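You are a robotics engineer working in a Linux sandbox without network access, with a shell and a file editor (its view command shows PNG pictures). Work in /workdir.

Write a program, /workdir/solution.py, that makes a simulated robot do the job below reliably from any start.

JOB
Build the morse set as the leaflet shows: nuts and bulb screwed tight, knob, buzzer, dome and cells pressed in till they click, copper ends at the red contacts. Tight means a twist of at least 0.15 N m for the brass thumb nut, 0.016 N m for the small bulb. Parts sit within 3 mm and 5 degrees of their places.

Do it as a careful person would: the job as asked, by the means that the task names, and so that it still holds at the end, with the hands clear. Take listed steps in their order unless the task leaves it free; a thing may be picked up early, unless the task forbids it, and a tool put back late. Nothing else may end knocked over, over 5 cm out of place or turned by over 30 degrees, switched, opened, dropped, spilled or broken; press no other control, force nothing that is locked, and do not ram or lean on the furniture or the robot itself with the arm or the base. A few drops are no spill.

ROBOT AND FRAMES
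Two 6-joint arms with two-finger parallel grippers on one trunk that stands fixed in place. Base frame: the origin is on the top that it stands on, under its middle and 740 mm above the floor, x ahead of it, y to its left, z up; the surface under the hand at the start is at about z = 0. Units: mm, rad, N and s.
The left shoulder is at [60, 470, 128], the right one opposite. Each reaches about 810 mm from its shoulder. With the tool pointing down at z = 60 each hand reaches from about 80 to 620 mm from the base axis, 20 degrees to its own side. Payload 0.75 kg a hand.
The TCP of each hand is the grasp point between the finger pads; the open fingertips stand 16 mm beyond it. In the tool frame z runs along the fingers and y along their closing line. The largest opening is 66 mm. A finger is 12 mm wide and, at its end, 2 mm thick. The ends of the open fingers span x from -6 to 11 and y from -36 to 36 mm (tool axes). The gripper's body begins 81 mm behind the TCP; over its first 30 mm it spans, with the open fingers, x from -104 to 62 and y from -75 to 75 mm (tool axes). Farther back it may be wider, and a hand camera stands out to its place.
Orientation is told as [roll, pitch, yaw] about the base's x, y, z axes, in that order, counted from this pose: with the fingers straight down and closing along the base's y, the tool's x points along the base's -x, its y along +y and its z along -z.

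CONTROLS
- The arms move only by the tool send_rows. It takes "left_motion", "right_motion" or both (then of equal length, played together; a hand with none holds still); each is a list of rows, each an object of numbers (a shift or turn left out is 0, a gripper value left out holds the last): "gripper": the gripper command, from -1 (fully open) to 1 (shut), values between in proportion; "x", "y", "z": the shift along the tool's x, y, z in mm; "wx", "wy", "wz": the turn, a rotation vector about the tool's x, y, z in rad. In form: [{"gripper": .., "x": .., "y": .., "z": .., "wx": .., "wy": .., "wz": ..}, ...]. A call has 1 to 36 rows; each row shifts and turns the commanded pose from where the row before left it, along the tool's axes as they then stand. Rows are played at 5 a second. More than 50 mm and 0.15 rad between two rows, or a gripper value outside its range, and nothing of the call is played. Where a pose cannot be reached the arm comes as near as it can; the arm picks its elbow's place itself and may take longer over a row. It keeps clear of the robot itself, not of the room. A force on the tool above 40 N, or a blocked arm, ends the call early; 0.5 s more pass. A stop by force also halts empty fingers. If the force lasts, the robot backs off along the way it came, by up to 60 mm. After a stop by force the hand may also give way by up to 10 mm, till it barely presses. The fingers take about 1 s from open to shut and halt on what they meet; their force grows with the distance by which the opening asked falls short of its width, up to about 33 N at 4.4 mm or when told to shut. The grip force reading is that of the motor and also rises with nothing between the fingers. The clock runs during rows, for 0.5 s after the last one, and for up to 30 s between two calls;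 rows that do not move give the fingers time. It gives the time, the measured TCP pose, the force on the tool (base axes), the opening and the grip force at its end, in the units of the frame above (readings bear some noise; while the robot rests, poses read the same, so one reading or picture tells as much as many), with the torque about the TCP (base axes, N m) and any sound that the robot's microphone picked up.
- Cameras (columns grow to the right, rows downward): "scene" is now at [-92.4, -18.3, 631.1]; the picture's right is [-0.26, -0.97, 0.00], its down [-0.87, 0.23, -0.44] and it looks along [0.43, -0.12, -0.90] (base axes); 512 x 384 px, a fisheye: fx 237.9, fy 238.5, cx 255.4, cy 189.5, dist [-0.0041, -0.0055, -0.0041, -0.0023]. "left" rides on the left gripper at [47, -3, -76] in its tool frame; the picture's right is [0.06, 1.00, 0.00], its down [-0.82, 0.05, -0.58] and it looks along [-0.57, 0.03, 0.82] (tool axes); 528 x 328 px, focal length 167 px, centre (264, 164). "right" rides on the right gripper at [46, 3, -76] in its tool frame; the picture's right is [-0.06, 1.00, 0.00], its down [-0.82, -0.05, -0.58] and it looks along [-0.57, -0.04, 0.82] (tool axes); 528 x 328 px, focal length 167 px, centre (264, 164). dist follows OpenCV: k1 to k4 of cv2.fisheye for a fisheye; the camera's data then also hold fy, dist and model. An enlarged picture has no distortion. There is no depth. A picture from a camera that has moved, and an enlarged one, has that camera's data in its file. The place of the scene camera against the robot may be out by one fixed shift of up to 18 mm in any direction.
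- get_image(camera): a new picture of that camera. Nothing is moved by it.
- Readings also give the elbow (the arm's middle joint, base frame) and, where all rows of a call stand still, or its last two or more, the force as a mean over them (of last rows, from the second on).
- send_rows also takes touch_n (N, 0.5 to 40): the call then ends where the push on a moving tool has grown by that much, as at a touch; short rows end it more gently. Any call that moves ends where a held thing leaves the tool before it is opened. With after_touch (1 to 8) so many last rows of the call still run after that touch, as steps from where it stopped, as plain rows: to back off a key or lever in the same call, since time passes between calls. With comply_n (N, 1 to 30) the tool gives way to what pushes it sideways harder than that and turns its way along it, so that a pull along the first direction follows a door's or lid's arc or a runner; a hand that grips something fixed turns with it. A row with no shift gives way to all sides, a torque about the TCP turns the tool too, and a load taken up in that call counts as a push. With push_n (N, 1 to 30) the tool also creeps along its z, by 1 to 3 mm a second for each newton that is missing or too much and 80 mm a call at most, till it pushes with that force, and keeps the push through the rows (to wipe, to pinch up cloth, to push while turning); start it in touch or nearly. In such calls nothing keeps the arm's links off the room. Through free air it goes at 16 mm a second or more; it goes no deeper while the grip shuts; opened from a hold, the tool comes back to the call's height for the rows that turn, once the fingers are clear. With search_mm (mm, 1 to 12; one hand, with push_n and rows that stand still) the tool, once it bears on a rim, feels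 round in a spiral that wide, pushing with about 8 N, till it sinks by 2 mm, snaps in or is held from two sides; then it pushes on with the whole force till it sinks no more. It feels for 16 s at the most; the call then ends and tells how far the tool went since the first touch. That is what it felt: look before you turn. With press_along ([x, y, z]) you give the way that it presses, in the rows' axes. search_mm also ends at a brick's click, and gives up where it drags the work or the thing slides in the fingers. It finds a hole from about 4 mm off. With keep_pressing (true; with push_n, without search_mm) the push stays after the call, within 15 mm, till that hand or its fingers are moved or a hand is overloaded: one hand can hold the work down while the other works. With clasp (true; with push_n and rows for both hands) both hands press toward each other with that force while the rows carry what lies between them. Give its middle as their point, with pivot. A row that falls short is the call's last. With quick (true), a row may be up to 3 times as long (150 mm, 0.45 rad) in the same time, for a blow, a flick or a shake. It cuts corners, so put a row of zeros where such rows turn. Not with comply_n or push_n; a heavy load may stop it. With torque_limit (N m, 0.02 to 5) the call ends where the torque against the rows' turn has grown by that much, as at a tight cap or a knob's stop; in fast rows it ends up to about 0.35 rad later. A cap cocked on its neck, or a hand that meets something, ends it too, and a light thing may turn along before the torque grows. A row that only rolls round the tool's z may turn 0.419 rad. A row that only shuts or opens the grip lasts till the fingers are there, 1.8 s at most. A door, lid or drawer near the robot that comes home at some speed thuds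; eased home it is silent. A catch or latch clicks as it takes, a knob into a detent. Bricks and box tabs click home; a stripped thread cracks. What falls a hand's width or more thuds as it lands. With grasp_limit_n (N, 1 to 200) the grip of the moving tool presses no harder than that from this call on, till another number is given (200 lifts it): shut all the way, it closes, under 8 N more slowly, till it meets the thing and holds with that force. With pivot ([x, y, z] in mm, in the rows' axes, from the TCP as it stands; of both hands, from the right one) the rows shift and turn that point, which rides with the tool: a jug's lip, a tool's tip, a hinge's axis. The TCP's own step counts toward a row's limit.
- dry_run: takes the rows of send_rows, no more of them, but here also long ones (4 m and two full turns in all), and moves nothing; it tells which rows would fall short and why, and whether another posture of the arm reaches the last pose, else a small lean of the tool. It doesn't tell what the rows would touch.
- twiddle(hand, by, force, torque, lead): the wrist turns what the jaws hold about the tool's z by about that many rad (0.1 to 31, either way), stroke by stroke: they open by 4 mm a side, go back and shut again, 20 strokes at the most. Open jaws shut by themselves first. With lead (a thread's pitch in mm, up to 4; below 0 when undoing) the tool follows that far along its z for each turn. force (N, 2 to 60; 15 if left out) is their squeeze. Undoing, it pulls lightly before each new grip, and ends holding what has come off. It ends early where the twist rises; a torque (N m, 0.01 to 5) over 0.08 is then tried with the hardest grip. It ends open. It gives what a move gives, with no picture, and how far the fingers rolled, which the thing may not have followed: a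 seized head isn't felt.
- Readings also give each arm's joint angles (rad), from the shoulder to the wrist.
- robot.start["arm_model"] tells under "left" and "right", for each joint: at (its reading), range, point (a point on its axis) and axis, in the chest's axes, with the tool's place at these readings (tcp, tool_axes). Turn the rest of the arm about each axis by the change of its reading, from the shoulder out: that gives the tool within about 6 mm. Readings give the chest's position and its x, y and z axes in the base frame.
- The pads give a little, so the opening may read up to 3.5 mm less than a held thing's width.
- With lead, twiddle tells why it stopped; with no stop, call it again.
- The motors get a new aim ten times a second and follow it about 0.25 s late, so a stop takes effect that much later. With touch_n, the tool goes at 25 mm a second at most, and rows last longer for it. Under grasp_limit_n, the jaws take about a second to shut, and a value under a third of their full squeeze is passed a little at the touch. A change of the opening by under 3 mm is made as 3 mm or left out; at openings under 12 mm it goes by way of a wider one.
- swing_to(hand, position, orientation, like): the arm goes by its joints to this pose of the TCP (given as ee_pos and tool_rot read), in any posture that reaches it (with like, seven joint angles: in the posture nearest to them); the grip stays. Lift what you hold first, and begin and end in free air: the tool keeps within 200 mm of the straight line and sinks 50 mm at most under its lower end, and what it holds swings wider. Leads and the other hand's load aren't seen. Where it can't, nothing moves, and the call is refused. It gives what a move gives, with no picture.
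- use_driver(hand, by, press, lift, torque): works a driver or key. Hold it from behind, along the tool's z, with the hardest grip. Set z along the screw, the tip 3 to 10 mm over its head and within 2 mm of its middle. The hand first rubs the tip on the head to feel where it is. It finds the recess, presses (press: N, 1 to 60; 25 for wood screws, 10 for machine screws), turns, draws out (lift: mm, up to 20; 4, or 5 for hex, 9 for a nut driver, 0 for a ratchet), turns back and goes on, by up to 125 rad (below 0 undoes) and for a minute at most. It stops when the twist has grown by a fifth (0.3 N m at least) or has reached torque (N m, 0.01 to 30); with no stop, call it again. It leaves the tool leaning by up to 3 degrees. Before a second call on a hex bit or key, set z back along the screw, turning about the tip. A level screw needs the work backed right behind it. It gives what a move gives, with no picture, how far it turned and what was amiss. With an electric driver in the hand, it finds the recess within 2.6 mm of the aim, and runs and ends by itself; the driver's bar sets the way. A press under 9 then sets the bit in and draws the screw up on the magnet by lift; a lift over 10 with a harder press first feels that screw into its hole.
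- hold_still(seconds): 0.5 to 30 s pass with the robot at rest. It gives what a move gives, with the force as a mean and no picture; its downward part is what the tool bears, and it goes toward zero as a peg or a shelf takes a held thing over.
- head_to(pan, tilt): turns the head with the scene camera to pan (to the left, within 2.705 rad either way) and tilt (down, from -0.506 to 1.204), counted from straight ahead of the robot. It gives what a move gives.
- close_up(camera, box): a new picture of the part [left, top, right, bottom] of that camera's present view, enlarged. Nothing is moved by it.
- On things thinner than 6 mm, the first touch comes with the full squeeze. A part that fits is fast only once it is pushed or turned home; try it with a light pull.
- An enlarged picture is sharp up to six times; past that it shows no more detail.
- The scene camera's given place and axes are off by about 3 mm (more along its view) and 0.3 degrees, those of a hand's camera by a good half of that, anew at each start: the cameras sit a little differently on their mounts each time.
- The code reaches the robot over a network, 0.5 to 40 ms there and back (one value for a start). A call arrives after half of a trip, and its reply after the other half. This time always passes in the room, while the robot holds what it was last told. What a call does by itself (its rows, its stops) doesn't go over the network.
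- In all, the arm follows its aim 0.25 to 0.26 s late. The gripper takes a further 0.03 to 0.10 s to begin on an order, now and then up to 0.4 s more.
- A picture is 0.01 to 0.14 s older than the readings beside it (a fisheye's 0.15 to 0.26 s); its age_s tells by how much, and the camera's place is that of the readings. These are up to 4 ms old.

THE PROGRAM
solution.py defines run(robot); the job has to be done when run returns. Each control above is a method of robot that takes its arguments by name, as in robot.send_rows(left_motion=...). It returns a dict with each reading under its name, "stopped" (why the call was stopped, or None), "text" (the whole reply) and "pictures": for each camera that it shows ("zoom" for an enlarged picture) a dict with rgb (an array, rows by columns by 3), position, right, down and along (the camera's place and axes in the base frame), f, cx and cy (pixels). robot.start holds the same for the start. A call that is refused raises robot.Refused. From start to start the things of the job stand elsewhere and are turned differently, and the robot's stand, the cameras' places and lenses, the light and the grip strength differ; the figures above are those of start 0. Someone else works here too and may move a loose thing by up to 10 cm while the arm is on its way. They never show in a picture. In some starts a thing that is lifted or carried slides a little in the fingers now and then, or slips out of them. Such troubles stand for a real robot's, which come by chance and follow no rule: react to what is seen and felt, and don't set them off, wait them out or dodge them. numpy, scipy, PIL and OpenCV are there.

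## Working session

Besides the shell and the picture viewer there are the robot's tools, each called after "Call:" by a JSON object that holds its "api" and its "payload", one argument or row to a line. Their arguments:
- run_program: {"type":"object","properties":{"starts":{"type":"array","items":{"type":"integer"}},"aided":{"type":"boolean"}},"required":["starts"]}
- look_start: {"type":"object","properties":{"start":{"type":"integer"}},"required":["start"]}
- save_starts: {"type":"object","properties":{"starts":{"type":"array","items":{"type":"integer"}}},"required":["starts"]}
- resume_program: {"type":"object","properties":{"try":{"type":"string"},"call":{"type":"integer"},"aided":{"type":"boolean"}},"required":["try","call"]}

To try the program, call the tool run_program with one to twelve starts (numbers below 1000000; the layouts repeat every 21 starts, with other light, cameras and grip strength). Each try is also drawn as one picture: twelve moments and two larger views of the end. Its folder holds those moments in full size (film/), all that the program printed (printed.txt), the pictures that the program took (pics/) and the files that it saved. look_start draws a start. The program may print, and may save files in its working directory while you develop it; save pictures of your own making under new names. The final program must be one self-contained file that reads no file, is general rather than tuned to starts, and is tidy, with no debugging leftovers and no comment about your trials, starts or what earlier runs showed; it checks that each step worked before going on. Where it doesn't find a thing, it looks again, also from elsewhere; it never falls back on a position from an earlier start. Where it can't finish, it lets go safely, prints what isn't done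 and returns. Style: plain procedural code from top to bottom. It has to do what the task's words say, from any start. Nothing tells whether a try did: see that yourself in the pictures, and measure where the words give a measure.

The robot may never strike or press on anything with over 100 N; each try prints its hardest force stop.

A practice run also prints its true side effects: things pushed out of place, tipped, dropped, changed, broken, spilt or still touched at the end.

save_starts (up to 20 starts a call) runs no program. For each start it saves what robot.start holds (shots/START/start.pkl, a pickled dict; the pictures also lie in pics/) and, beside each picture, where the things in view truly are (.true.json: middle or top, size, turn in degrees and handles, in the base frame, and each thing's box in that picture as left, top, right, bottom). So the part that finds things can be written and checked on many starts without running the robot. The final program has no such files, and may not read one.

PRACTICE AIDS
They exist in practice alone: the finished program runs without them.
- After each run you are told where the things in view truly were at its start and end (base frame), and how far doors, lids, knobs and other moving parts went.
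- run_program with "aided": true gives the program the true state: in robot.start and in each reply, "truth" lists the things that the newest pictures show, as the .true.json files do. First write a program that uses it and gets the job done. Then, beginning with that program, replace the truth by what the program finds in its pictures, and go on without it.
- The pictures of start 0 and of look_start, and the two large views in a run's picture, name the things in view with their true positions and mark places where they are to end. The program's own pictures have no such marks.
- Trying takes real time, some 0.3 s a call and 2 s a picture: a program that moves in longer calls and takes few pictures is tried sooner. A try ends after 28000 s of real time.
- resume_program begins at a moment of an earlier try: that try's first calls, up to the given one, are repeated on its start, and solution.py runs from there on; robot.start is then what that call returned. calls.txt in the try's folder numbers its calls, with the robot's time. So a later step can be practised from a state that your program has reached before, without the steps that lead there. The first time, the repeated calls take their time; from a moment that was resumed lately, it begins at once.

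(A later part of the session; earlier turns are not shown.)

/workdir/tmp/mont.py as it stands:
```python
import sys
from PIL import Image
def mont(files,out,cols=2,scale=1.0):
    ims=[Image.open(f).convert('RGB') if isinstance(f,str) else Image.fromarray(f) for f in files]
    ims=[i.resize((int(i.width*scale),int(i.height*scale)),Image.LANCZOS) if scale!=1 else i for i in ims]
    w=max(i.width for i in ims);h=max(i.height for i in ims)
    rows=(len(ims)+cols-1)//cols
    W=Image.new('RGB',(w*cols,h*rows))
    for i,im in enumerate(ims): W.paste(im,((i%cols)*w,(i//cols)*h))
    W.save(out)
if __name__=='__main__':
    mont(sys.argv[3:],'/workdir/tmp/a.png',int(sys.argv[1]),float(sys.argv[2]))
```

```bash
cd /workdir; cat dev/arm.py; cat tmp/ev2.sh tmp/ev.sh tmp/slip.sh tmp/x_slip.py
```

```text
from shapes import *

# ---------------------------------------------------------------- the arms

HANDS = ('left', 'right')
JOINTS = [0, 1, 3, 4, 5, 6]
DOWN = np.diag([-1.0, 1.0, -1.0])
UP = np.array([0, 0, 1.0])
# How far each joint's command must run ahead of the joint while it turns backward, and forward (rad),
# and what the arm's weight adds to that as the shoulder leans out.
LEAD = np.array([[-2.3, -22.6, -15.1, -3.3, -3.8, -2.4], [2.3, -2.2, 0.1, 2.5, 2.7, 2.4]]) / 1000
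SAG = np.array([[0, -21.4, 0, 0, 0, 0], [0, -8.7, 0, 0, 0, 0]]) / 1000
STIFFNESS = np.array([300, 300, 280, 30, 30, 8.2])  # N m for each radian that a command runs ahead

# How unsure things are at first: the joints' offsets, the step to the fingers, and the board's place.
DOUBT = np.r_[0.015, 0.012, 0.012, 0.04, 0.025, 0.02, [0.6] * 3, [0.004] * 3, 2, 2, 0.01]


class Trouble(Exception):
    """A step went wrong in a way that the step itself cannot mend."""


def read_pose(reading, hand):
    turn = Rotation.from_euler('xyz', reading[hand + '_tool_rot']).as_matrix()
    return pose(reading[hand + '_ee_pos'], turn @ DOWN)


def raised(T, height):
    return pose(height * UP) @ T


def tilt_of(T, upright=UP):
    """How far the pose's z leans from this direction."""
    return np.arccos(np.clip(T[:3, 2] @ upright, -1, 1))


def forward(arm, joints):
    """The tool's pose at these joint angles, and its step (in its own axes) for each radian of each joint."""
    T, axes, points = np.eye(4), [], []
    turns = Rotation.from_rotvec(arm['axes'] * (joints - arm['at'])[:, None]).as_matrix()
    for axis, point, turn in zip(arm['axes'], arm['points'], turns):
        axes.append(T[:3, :3] @ axis)
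        points.append(apply(T, point))
        T = T @ pose(point - turn @ point, turn)
    T = T @ arm['tool']
    return T, np.column_stack([np.cross(axes, T[:3, 3] - np.array(points)) @ T[:3, :3], axes @ T[:3, :3]]).T


def solve_joints(arm, target, joints):
    for _ in range(40):
        T, J = forward(arm, joints)
        step = np.linalg.solve(J, gap(T, target))
        joints = joints + step / max(1, np.abs(step).max() / 0.3)
        if np.abs(step).max() < 1e-5:
            break
    return joints


def new_arm(robot, hand, scene):
    """The arm's model. Its errors are six joint offsets and a small step from the tool to the fingers."""
    start = robot.start
    model = start['arm_model'][hand]
    chest = pose(start['chest position'], np.transpose(start['chest axes']))
    arm = {'robot': robot, 'hand': hand, 'scene': scene,
           'at': np.take(model['at'], JOINTS), 'range': np.take(model['range'], JOINTS, 0),
           'points': apply(chest, np.take(model['point'], JOINTS, 0)),
           'axes': unit(np.take(model['axis'], JOINTS, 0) @ chest[:3, :3].T),
           'tool': chest @ pose(model['tcp'], Rotation.from_matrix(np.transpose(model['tool_axes'])).as_matrix()),
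           'errors': np.zeros(12), 'doubt': np.diag(DOUBT ** 2), 'calibrated': False,
           'held': None, 'errand': None, 'clicked': False}
    arm['spin'] = np.sign(arm['axes'][5] @ arm['tool'][:3, 2]) * np.eye(6)[5]  # the joints' step for a clockwise radian
    arm['lens'] = start['pictures'][hand]
    arm['read mount'] = arm['mount'] = inverse(arm['tool']) @ camera_pose(arm['lens'])
    take_reading(arm, start)
    after_stop(arm)
    return arm


def take_reading(arm, reading):
    hand = arm['hand']
    arm['joints'] = solve_joints(arm, read_pose(reading, hand), np.take(reading[hand + '_joint angles'], JOINTS))
    arm['width'], arm['force'] = reading[hand + '_width'], np.array(reading[hand + '_wrist_force'])
    arm['reading'] = reading


def hand_pose(arm, joints=None, errors=None):
    """Where the fingers truly are."""
    joints = arm['joints'] if joints is None else joints
    errors = arm['errors'] if errors is None else errors
    return nudged(forward(arm, joints + errors[:6])[0], errors[6:12])


def joints_for(arm, target, near=None):
    """The joint readings that put the fingers at the target, with the elbow up."""
    if near is None:
        bearings = [np.arctan2(*(T[:3, 3] - arm['points'][0])[1::-1]) for T in (arm['tool'], target)]
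        near = np.array([arm['at'][0] + arm['axes'][0, 2] * (bearings[1] - bearings[0]), 0.3, 1.4, 0, 1.4, 0])
        T, J = forward(arm, near)
        near[5] = gap(T, target)[5] * J[5, 5]
    joints = solve_joints(arm, target @ inverse(nudged(np.eye(4), arm['errors'][6:])), near) - arm['errors'][:6]
    joints[5] = (joints[5] + np.pi) % (2 * np.pi) - np.pi
    return joints


def within_reach(arm, target, joints, margin=0.0):
    """Whether these joint angles are allowed and do put the fingers at the target."""
    return (np.abs(gap(hand_pose(arm, joints), target)).max() < 0.05 and joints[2] > 0.1 + 4 * margin
            and (joints > arm['range'][:, 0] + margin).all() and (joints < arm['range'][:, 1] - margin).all())


def aim_for(joints, side=0):
    """The command that keeps the joints here; side is 1 for a joint that turns forward, -1 backward, 0 at rest."""
    low, high = LEAD + SAG * np.sin(joints[1])
    return joints + (high + low + side * (high - low)) / 2


def command(arm, control, **arguments):
    reading = getattr(arm['robot'], control)(**arguments)
    take_reading(arm, reading)
    heard = reading['text'].partition('heard:')[2].partition('\n')[0]
    arm['clicked'] |= 'snap' in heard or 'click' in heard
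    trace(arm, control, arguments, reading)
    return reading


def settle_aim(arm):
    """Makes the commanded pose known, and such that the arm rests without pushing; False if that is refused."""
    aim = aim_for(arm['joints'])
    T = forward(arm, aim)[0]
    position, turn = T[:3, 3].round(1), Rotation.from_matrix(T[:3, :3] @ DOWN).as_euler('xyz').round(3)
    try:
        command(arm, 'swing_to', hand=arm['hand'], position=position.tolist(), orientation=turn.tolist(),
                like=np.insert(aim, 2, 0).tolist())
    except arm['robot'].Refused as refusal:
        note('REFUSED', refusal)
        return False
    arm['aim'], arm['sent'] = aim, pose(position, Rotation.from_euler('xyz', turn).as_matrix() @ DOWN)
    return True


def after_stop(arm):
    if not settle_aim(arm):
        arm['aim'], arm['sent'] = arm['joints'], forward(arm, arm['joints'])[0]


def as_row(step):
    return dict(zip(('x', 'y', 'z', 'wx', 'wy', 'wz'), np.asarray(step).tolist()))


def jaws(opening):
    return {'gripper': float(np.clip(1 - opening / 33, -1, 1))}


def send(arm, rows, **options):
    """Plays the rows. Only a stop on torque is expected; it makes the answer False."""
    for first in range(0, len(rows), 36):
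        reading = command(arm, 'send_rows', **{arm['hand'] + '_motion': rows[first:first + 36]}, **options)
        if reading['stopped'] or 'out of reach' in reading['text']:
            after_stop(arm)
            if 'torque' in str(reading['stopped']) and 'torque_limit' in options:
                return False
            raise Trouble(reading['stopped'] or 'the arm could not get there')
    return True


def play(arm, aims, opening=None):
    """Sends the commanded joint angles through these values, one row for each."""
    rows, sent = [], arm['sent']
    for joints in aims:
        target = forward(arm, joints)[0]
        way = gap(sent, target)
        for left in range(int(max(np.linalg.norm(way[:3]) / 45, np.linalg.norm(way[3:]) / 0.14)) + 1, 0, -1):
            way = gap(sent, target) / left
            way = np.r_[way[:3].round(1), way[3:].round(3)]
            rows.append(as_row(way))
            sent = nudged(sent, way)
    if opening is not None:
        rows[0].update(jaws(opening))
    arm['aim'], arm['sent'] = aims[-1], sent
    send(arm, rows)


def joint_path(arm, start, target, stride):
    """Joint angles along a straight line to the target, stride mm apart but closer at both ends."""
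    goal = joints_for(arm, target)
    if not within_reach(arm, target, goal):
        raise Trouble('that is out of reach')
    origin = hand_pose(arm, start)[:3, 3]
    length = max(np.linalg.norm(target[:3, 3] - origin), 250 * np.abs(goal - start)[3:].max())
    count = int(length / stride) + 1
    speeds = np.minimum(1, (np.minimum(np.arange(count + 6), np.arange(count + 6)[::-1]) + 1) ** 1.5 * 2.5 / stride)
    if stride <= 2.5:
        speeds = np.ones(count)
    path = []
    for part in np.cumsum(speeds) / speeds.sum():
        between = start + part * (goal - start)
        T = hand_pose(arm, between)
        T[:3, 3] = origin + part * (target[:3, 3] - origin)
        path.append(joints_for(arm, T, between))
    return path


def follow(arm, path, opening=None):
    """Takes the joints along the path, each commanded as far ahead as its friction needs."""
    path, aims = np.array([arm['joints'], *path]), []
    side = np.clip((arm['aim'] - aim_for(path[0])) / (aim_for(path[0], 1) - aim_for(path[0])), -1, 1)
    for joints, step in zip(path, [*np.diff(path, axis=0), np.zeros(6)]):
        side = np.clip(side + step / 0.0012, -1, 1)
        aims.append(aim_for(joints, side))
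    play(arm, aims + [aims[-1], aim_for(path[-1])], opening)
    print(HANDS.index(arm['hand']), 1, len(path), int(arm['held'] is not None), *path[-1], *np.clip(path[-1] - path[max(0, len(path) - 5)], -0.005, 0.005), *side, *(aims[-1] - path[-1]), *(aim_for(path[-1]) - path[-1]), *(arm['joints'] - path[-1]), file=open('leads.txt', 'a'))  # DEV


def path_through(arm, start, legs):
    """Joint angles along straight legs, each a pose of the fingers and the length of a row."""
    path = [start]
    for target, stride in legs:
        path += joint_path(arm, path[-1], target, stride)
    return path[1:]


def move(arm, *legs, opening=None):
    follow(arm, path_through(arm, arm['joints'], legs), opening)


def miss(arm, target):
    """How far the hand is beside the target, and how far above it."""
    error = hand_pose(arm)[:3, 3] - target[:3, 3]
    note('  error', error)
    return np.hypot(*error[:2]), error[2]


def home_in(arm, target, across, upright, tries=3):
    """Corrects the hand's place until it is so near the target (mm), or the tries are used up."""
    for _ in range(tries):
        beside, above = miss(arm, target)
        if beside < across and abs(above) < upright:
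            break
        move(arm, (target, 1.5))


def press(arm, target, force):
    """Presses straight down at the target with about this force, without tilting the hand."""
    joints = joints_for(arm, target, arm['joints'])
    T, J = forward(arm, joints)
    torques = J[:3].T @ (T[:3, :3].T @ UP) * -force / 1000
    side = np.clip(3 * torques / np.abs(torques).max(), -1, 1)
    aim = aim_for(joints, side) + torques / STIFFNESS
    play(arm, [arm['aim'] + (aim - arm['aim']) * part for part in (0.25, 0.5, 0.75, 1, 1)])


def relax(arm):
    play(arm, [aim_for(arm['joints'])] * 2)


def set_fingers(arm, opening, **options):
    send(arm, [jaws(opening), {'x': 0}, {'x': 0}], **options)


def roll(arm, angle, rate, opening=None, about=None, **options):
    """Sets the fingers, then rolls the hand clockwise, about its own axis or a point; False if it stopped on torque."""
    count = int(abs(angle) / rate) + 1
    step, pivot = round(angle / count, 3), np.zeros(3)
    if about is not None:
        pivot[:2] = apply(inverse(hand_pose(arm)), about)[:2].round(1)
        options['pivot'] = pivot.tolist()
    arm['sent'] = arm['sent'] @ pose(pivot, (0, 0, step * count)) @ pose(-pivot)
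    arm['aim'] = solve_joints(arm, arm['sent'], arm['aim'] + arm['spin'] * angle)
    fingers = [] if opening is None else [jaws(opening)]
    return send(arm, fingers + [{'wz': step}] * count, **options)


def twist(arm):
    """The clockwise torque of the last joint's motor (N m)."""
    return STIFFNESS[5] * arm['spin'] @ (arm['aim'] - arm['joints'])


def pointing_down(position, yaw=0.0, pitch=0.0):
    """A hand's pose, turned by yaw about the vertical and then by pitch about its closing line."""
    return pose(position, Rotation.from_euler('ZY', (yaw, pitch)).as_matrix() @ DOWN)


# DEV
LOG = []
def note(*a):
    if not LOG: LOG.append(open('log.txt', 'w'))
    print(*[np.round(x, 2).tolist() if isinstance(x, np.ndarray) else round(x, 3) if isinstance(x, float) else x for x in a], file=LOG[0], flush=True)
CALLS = [0]
def trace(arm, control, arguments, reading):
    CALLS[0] += 1
    keys = [l for l in reading['text'].split('\n') if not l.startswith(('time', 'left_', 'right_', 'chest', 'head', 'left joints', 'right joints'))]
    n = len(arguments.get(arm['hand'] + '_motion', []))
    note('   #%d' % CALLS[0], arm['hand'][0], control, n, {k: v for k, v in arguments.items() if 'motion' not in k and k not in ('hand', 'like', 'position', 'orientation')} or '', 't', reading['time'], hand_pose(arm)[:3, 3], 'w', arm['width'], 'F', arm['force'], *keys)
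# END
#!/bin/bash
/workdir/tmp/ev.sh $1 130 | grep -v "^STEP" | sed 's/ yaw \[[^]]*\]//; s/direct True/D/; s/ tilt \[0,0\]//; s/stopped in row.*left the tool.*/SLIP/' | grep -v "^PLAN.* D 18"
#!/bin/bash
# ev.sh RUN: events of a drop test
for d in /workdir/runs/$1*; do echo "== $(basename $d)"; grep "^PLAN\|^TROUBLE\|^TRUTH\|^INSPECT\|REFUSED\|refused\|^STEP.*_" $d/log.txt | grep -v "forced drop" | sed 's/, /,/g; s/\.[0-9]*//3g' | cut -c1-${2:-160}; done
#!/bin/bash
# slip.sh SEED 'ORDER expr' 'DROPS expr'
python /workdir/dev/build.py dev >/dev/null
cat /workdir/tmp/x_slip.py >> /workdir/solution.py
echo "SEED = $1; ORDER = $2; DROPS = ${3:-ORDER}" >> /workdir/solution.py


import random
def run(robot):
    global send, travel
    scene = {'place': np.array([170.0, 0, -np.pi / 2]), 'leaflet': pose((400, 0, 0)), 'trays': [], 'loose': [],
             'fitted': {}, 'missed': []}
    arms = [new_arm(robot, hand, scene) for hand in HANDS]
    rnd = random.Random(int(robot.start['left_ee_pos'][0] * 10) + SEED)
    plain_send, plain_travel, dropped = send, travel, set()
    def dropping(arm, rows, **o):
        k = rnd.randrange(0, max(1, min(30, len(rows) - 6)))
        rows = rows[:k + 2]
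        rows[k].update(jaws(arm['width'] + 8))
        plain_send(arm, rows, **o)
        plain_send(arm, [jaws(0), {'x': 0}])
        note('DROP', arm['held'][0], k)
        after_stop(arm)
        raise Trouble('forced drop')
    def travelling(arm, target, opening=None):
        global send
        if arm['held'] and arm['held'][0] in DROPS and arm['held'][0] not in dropped:
            dropped.add(arm['held'][0])
            if arm['held'][0] in PLACE:
                x, y, z, turn = PLACE[arm['held'][0]][int(np.abs(np.array(WHICH) - robot.start['left_ee_pos'][2]).argmin())]
                tray = [T for t, T in scene['trays'] if t is KEY_TRAY][0]
                T = tray @ pose((x, y, z), (0, 0, np.radians(turn)))
                plain_travel(arm, holding_at(arm, T, 10)); move(arm, (holding_at(arm, T, 0), 2)); set_fingers(arm, 40); move(arm, (raised(hand_pose(arm), 30), 5)); set_fingers(arm, 0)
                raise Trouble('forced drop')
            if TUMBLE:
                here = hand_pose(arm)
                for _ in range(20):
                    spot = here[:3, 3] + rnd.random() * (target - here)[:3, 3]; spot[2] = rnd.uniform(75, 95)
                    T = pose(spot, Rotation.from_euler('ZY', (rnd.uniform(-1.5, 1.5), rnd.choice((-1, 1)) * rnd.uniform(0.6, 1.0))).as_matrix() @ DOWN)
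                    if kind(arm['held'][0]) == 'spacer': T = pose(spot, Rotation.from_euler('ZX', (rnd.uniform(-1, 1), rnd.choice((-1, 1)) * 0.8)).as_matrix() @ DOWN)
                    if clearance([(GRIPPER_BODY, T)], obstacles(scene)) > 5 and route(arm, T) is not None: break
                plain_travel(arm, T); set_fingers(arm, 60); set_fingers(arm, 0)
                raise Trouble('forced drop')
            send = dropping
        try: plain_travel(arm, target, opening)
        finally: send = plain_send
    travel = travelling
    for name in ORDER:
        dump(arms, name)
        for attempt in range(5):
            try:
                if attempt:
                    back_off(arms, 2)
                    survey(arms, kind(name), 0.2 * (attempt % 3 - 1))
                    if TRUTH: show_truth(robot, name)
                    if attempt == 1: dump(arms, name + '_')
                elif not scene['loose']:
                    survey(arms)
                fit_part(arms, name, attempt)
                break
            except (Trouble, robot.Refused) as trouble:
                note('TROUBLE', name, trouble, 'call', CALLS[0])
        else:
            print('FAILED', name)
            try: back_off(arms, 0)
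            except Trouble: pass
            for arm in arms: arm['errand'] = arm['held'] = None
            if name in ('spacer', 'strip'): break
    finish(arms)
NAMES={'spacer':'spacer block','strip':'brass strip','nut':'brass thumb nut','cell':'round cell','knob':'key knob','buzzer':'buzzer','bulb':'small bulb','dome':'lamp dome'}
def show_truth(robot, name):
    r = robot.get_image(camera='scene'); CALLS[0] += 1
    tr = r.get('truth') or []
    for t in tr['things'] if isinstance(tr, dict) else tr:
        if t['name'] == NAMES[kind(name)]: note('TRUTH', name, t['centre'], 'yaw', t['yaw'], 'tilt', t['tilt'])
TRUTH = True; TUMBLE = False; PLACE = {}; WHICH = {}
```

```bash
cd /workdir; ls runs | tail -12; for s in 4; do bash tmp/ev2.sh 055_start$s | cut -c1-220 | tail -70; done
```

```text
053_start3
053_start7
054_start14
054_start3
054_start5
054_start9
055_start0
055_start13
055_start16
055_start17
055_start4
055_start8
== 055_start4
TRUTH spacer [36.0,44.0,6] yaw 77 tilt 0
INSPECT spacer 0.476 [37.27,43,5] [77,-0,0]
PLAN spacer right relay 0 False 6 grip [20,0,9] 20
INSPECT spacer 0.965 [166.73,-29,23] [-63,0,0]
TRUTH strip [154.0,90.0,30] yaw -58 tilt 12
INSPECT strip 0.811 [155.44,89,29] [-56,-9,0]
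PLAN strip left relay 0 False 6 tilt [9,0] grip [90,0,5] 4
INSPECT strip 0.775 [179.76,271,21] [0,-0,0]
TRUTH nut 1 [141.0,125.0,13] yaw -154 tilt 90
TRUTH nut 1 [119.0,191.0,11] yaw 91 tilt 0
INSPECT nut 0.645 [140.88,125,12] [117,89,0]
PLAN nut 1 left relay 19 False 2 tilt [19,50] grip [0,0,9] 24
TROUBLE nut 1 the fingers do not get down around the nut call 439
TRUTH nut 1 [141.0,125.0,13] yaw -154 tilt 90
TRUTH nut 1 [119.0,191.0,11] yaw 91 tilt 0
INSPECT nut 0.708 [140.68,125,13] [116,89,0]
PLAN nut 1 left relay 19 False 2 tilt [19,50] grip [0,0,9] 24
INSPECT nut 0.649 [169.02,-26,26] [8,0,0]
INSPECT nut 0.625 [117.29,190,11] [87,0,0]
TRUTH nut 2 [121.0,78.0,39] yaw -145 tilt 0
TRUTH nut 2 [117.0,127.0,7] yaw -94 tilt 180
INSPECT nut 0.6 [116.28,127,7] [-30,0,0]
TROUBLE nut 2 the nut does not get tight call 842
TRUTH nut 2 [121.0,77.0,39] yaw -145 tilt 0
TRUTH nut 2 [119.0,22.0,39] yaw 21 tilt 180
TROUBLE nut 2 the nut does not get tight call 1014
TRUTH nut 2 [120.0,77.0,39] yaw -145 tilt 0
TRUTH nut 2 [118.0,22.0,39] yaw -4 tilt 180
TROUBLE nut 2 the nut does not get tight call 1184
TRUTH nut 2 [119.0,75.0,39] yaw -144 tilt 0
TRUTH nut 2 [118.0,20.0,39] yaw -29 tilt 180
TROUBLE nut 2 the nut does not get tight call 1362
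PLAN knob left relay 0 True 6 grip [0,0,15] 28
TRUTH knob [73.0,190.0,15] yaw 92 tilt 0
INSPECT knob 0.999 [72.76,190,14] [49,0,0]
PLAN knob left relay 0 True 6 grip [0,0,15] 28
TRUTH buzzer [145.0,-249.0,14] yaw 94 tilt 0
INSPECT buzzer 0.886 [149.5,-247,14] [129,0,0]
TRUTH bulb [210.0,-114.0,43] yaw 158 tilt 0
TRUTH dome [208.0,-116.0,42] yaw 30 tilt 0
TRUTH cell 1 [219.0,-284.0,17] yaw -89 tilt 61
TRUTH cell 1 [222.0,-327.0,17] yaw 92 tilt 21
INSPECT cell 0.861 [224.4,-282,17] [1,0,0]
INSPECT cell 0.67 [227.82,-325,17] [-177,-0,0]
TRUTH cell 2 [210.0,68.0,34] yaw -92 tilt 63
TRUTH cell 2 [225.0,-180.0,13] yaw -23 tilt 109
INSPECT cell 0.755 [229.1,-177,12] [-112,0,-0]
```

```bash
cd /workdir; ls runs/055_start4 | head -50; ls runs/055_start4/film; grep -n "inspect" runs/055_start4/log.txt | head -20
```

```text
bulb.pkl
bulb_.pkl
buzzer.pkl
buzzer_.pkl
calls.txt
cell1.pkl
cell1_.pkl
cell2.pkl
cell2_.pkl
dome.pkl
dome_.pkl
film
film.png
inspect1401.pkl
inspect1500.pkl
inspect1725.pkl
inspect1760.pkl
inspect1801.pkl
inspect252.pkl
inspect323.pkl
inspect351.pkl
inspect421.pkl
inspect459.pkl
inspect491.pkl
inspect622.pkl
inspect663.pkl
inspect85.pkl
knob.pkl
knob_.pkl
leads.txt
log.txt
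nut1.pkl
nut1_.pkl
nut2.pkl
nut2_.pkl
pics
printed.txt
snap
solution.py
spacer.pkl
spacer_.pkl
strip.pkl
strip_.pkl
00_0s.png
01_116s.png
02_310s.png
03_646s.png
04_945s.png
05_1391s.png
06_1822s.png
07_2193s.png
08_2458s.png
09_2603s.png
10_2827s.png
11_3030s.png
122:      snap 18 inspect
283:      snap 26 inspect
401:      snap 48 inspect
432:      snap 51 inspect
549:      snap 73 inspect
602:      snap 79 inspect
646:      snap 85 inspect
881:      snap 120 inspect
942:      snap 130 inspect
2355:      snap 335 inspect
2503:      snap 361 inspect
2852:      snap 413 inspect
2913:      snap 426 inspect
2967:      snap 436 inspect
```

View /workdir/runs/055_start4/film/11_3030s.png

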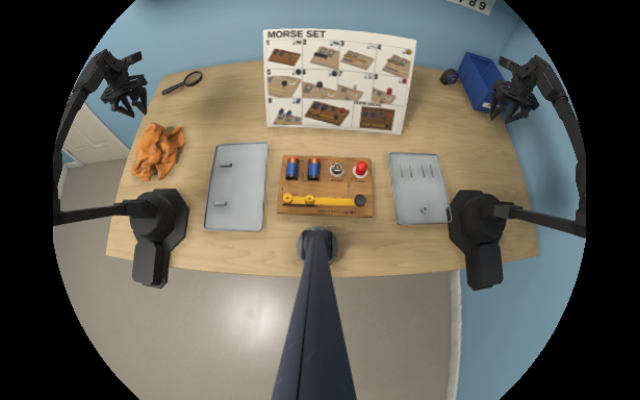

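```bash
cd /workdir; cat tmp/sn.py; python tmp/sn.py 055_start4 2 1.0 85 120 130 131
```

```text
import sys,glob
sys.path.insert(0,'/workdir/tmp')
from mont import mont
d=glob.glob('/workdir/runs/%03d_*'%int(sys.argv[1]))[0]
ids=[]
for a in sys.argv[4:]:
    ids+=list(range(int(a.split('-')[0]),int(a.split('-')[1])+1)) if '-' in a else [int(a)]
mont([d+'/snap/%03d.jpg'%i for i in ids],'/workdir/tmp/a.png',int(sys.argv[2]),float(sys.argv[3]))Traceback (most recent call last):
  File "/workdir/tmp/sn.py", line 4, in <module>
    d=glob.glob('/workdir/runs/%03d_*'%int(sys.argv[1]))[0]
                                       ~~~^^^^^^^^^^^^^
ValueError: invalid literal for int() with base 10: '055_start4'
```

```bash
cd /workdir; python tmp/mont.py 2 1.0 runs/055_start4/snap/085.jpg runs/055_start4/snap/120.jpg runs/055_start4/snap/130.jpg runs/055_start4/snap/131.jpg; cat tmp/s1.py; sed -n 935,975p runs/055_start4/log.txt | cut -c1-200
```

```text
# all inspect pickles of one sort: recognise, draw
import sys,glob,pickle,os,time; sys.path[:0]=['/workdir/dev','/workdir/tmp']; os.chdir('/workdir/tmp')
from job import *
from multiprocessing import Pool
def one(f):
    p,sort,guess,around=pickle.load(open(f,'rb')); shape=SHAPES[sort]
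    m,T=recognise([p],sort,guess,around,14,8)
    if sort=="strip": T=end_for_end(p,T)
    im=p['rgb'].copy(); tc=inverse(p['pose'])
    for q in outline(p,shape,tc@T,[(b,tc@U) for b,U in around])['pixels']:
        x,y=q.astype(int); im[y,x]=(0,255,0)
    cv2.putText(im,'%s %.2f'%(f[14:],m),(2,14),0,.5,(255,255,0),1)
    print(f[14:],round(m,2),middle_of(shape,T).round(1),np.degrees(attitude(sort,T)).round(),im.shape)
    return cv2.resize(im,(528,328))[...,::-1]
fs=[f for f in sorted(glob.glob('/workdir/runs/%s/inspect*.pkl'%sys.argv[1])) if pickle.load(open(f,'rb'))[1] in sys.argv[2].split(',')]
ims=Pool(2).map(one,fs)
while len(ims)%2: ims.append(0*ims[0])
cv2.imwrite('a.png',np.vstack([np.hstack(ims[i:i+2]) for i in range(0,len(ims),2)]))
  errors [-0.64, -0.26, 0.33, -0.06, 0.97, 0.42] [-0.24, -0.4, 0.62] [0.08, -0.13, -0.02] [174.08, -17.89] -91.499
nut 2 0.142 [1.86, -1.11, 1.14, -0.29, -0.01, 0.04] sd [0.41, 0.21, 0.94, 1.09, 1.02, 1.49]
      snap 129 nut 2
  fitted [1.86, -1.11, 6.64, -0.29, -0.01, 0.04]
   #660 l swing_to 0  t 953.6 [124.02, 28.41, 81.21] w 40.0 F [-0.5, 3.1, -2.5]
   #662 l send_rows 15  t 957.2 [121.03, 129.08, 80.76] w 66.0 F [-0.5, 1.1, -1.5]
INSPECT nut 0.6 [116.28, 127.59, 7.27] [-30.42, 0.01, 0.0]
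      snap 130 inspect
PLAN nut 2 left direct True 18 yaw [89.58, 58.5] tilt [0.0, 0.0] grip [0.0, 0.0, 9.5] 24.1
   #666 l swing_to 0  t 959.8 [120.93, 129.48, 80.86] w 66.0 F [-0.5, 4.8, -3.5]
   #668 l send_rows 26  t 965.6 [116.67, 130.29, 76.08] w 66.0 F [0.0, -3.1, -1.5]
nut 0.667 [-0.83, -0.75, -0.05, 0.01, -0.02, -1.2] sd [0.16, 0.1, 0.43, 0.29, 0.29, 4.84]
      snap 131 nut
   #670 l send_rows 13  t 968.8 [116.78, 127.8, 44.87] w 40.0 F [0.1, 3.5, -1.3]
nut 0.481 [-0.12, -0.29, -0.02, 0.0, 0.03, -0.17] sd [0.16, 0.08, 0.39, 0.28, 0.28, 2.31]
      snap 132 nut
   #672 l send_rows 15  t 972.4 [118.35, 127.01, 23.43] w 40.0 F [0.1, -3.1, -0.2]
  error [1.02, -1.12, 0.91]
   #673 l send_rows 5  t 973.9 [118.65, 128.22, 23.46] w 40.0 F [-1.0, 7.0, -2.3]
  error [1.33, 0.09, 0.94]
   #674 l send_rows 5  t 975.4 [117.57, 127.1, 23.14] w 40.0 F [0.1, -1.3, -0.6]
  error [0.25, -1.03, 0.62]
  error [0.25, -1.03, 0.62]
   #675 l send_rows 2  t 976.3 [117.37, 126.59, 23.23] w 40.0 F [0.6, -5.5, -0.4]
   #676 l send_rows 3 {'grasp_limit_n': 200} t 977.8 [118.39, 126.71, 23.43] w 24.2 F [-0.2, 0.0, -0.5]
   #677 l send_rows 22  t 982.7 [118.62, 125.69, 85.14] w 24.2 F [0.2, -4.2, 0.1]
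   #678 l swing_to 0  t 983.5 [118.62, 125.69, 85.14] w 24.2 F [1.3, -4.3, -0.3]
   #680 l send_rows 28  t 989.6 [119.8, 22.45, 74.23] w 24.2 F [0.2, -3.0, -2.0]
board 0.787 [-0.21, 0.1, -0.14, -0.09, 0.03, -0.15] sd [0.09, 0.09, 0.15, 0.1, 0.12, 0.08]
      snap 133 board
  errors [-0.63, -0.26, 0.34, -0.07, 0.97, 0.43] [-0.24, -0.4, 0.63] [0.09, -0.13, -0.02] [174.29, -17.72] -91.641
nut 2 0.43 [-0.29, 0.21, -0.09, -0.03, -0.01, 0.02] sd [0.16, 0.09, 0.28, 0.29, 0.37, 0.3]
      snap 134 nut 2
nut 2 0.633 [-0.26, -0.05, -3.13, -0.0, 3.57, 0.0] sd [0.33, 0.09, 0.39, 0.36, 0.68, 0.4]
      snap 135 nut 2
  held [0.08, -0.05, 26.33] [0.08, 3.24, -0.25]
  off seat [-1.9, 0.26, 16.64, -0.03, 3.72, -0.03]
   #683 l send_rows 13  t 993.0 [120.64, 23.49, 71.76] w 24.2 F [0.4, 5.1, -0.5]
board 0.783 [0.27, -0.28, -0.13, -0.11, 0.01, -0.03] sd [0.06, 0.08, 0.12, 0.09, 0.11, 0.06]
      snap 136 board
  errors [-0.63, -0.27, 0.35, -0.07, 0.97, 0.44] [-0.23, -0.39, 0.64] [0.09, -0.13, -0.02] [174.14, -17.96] -91.658
```

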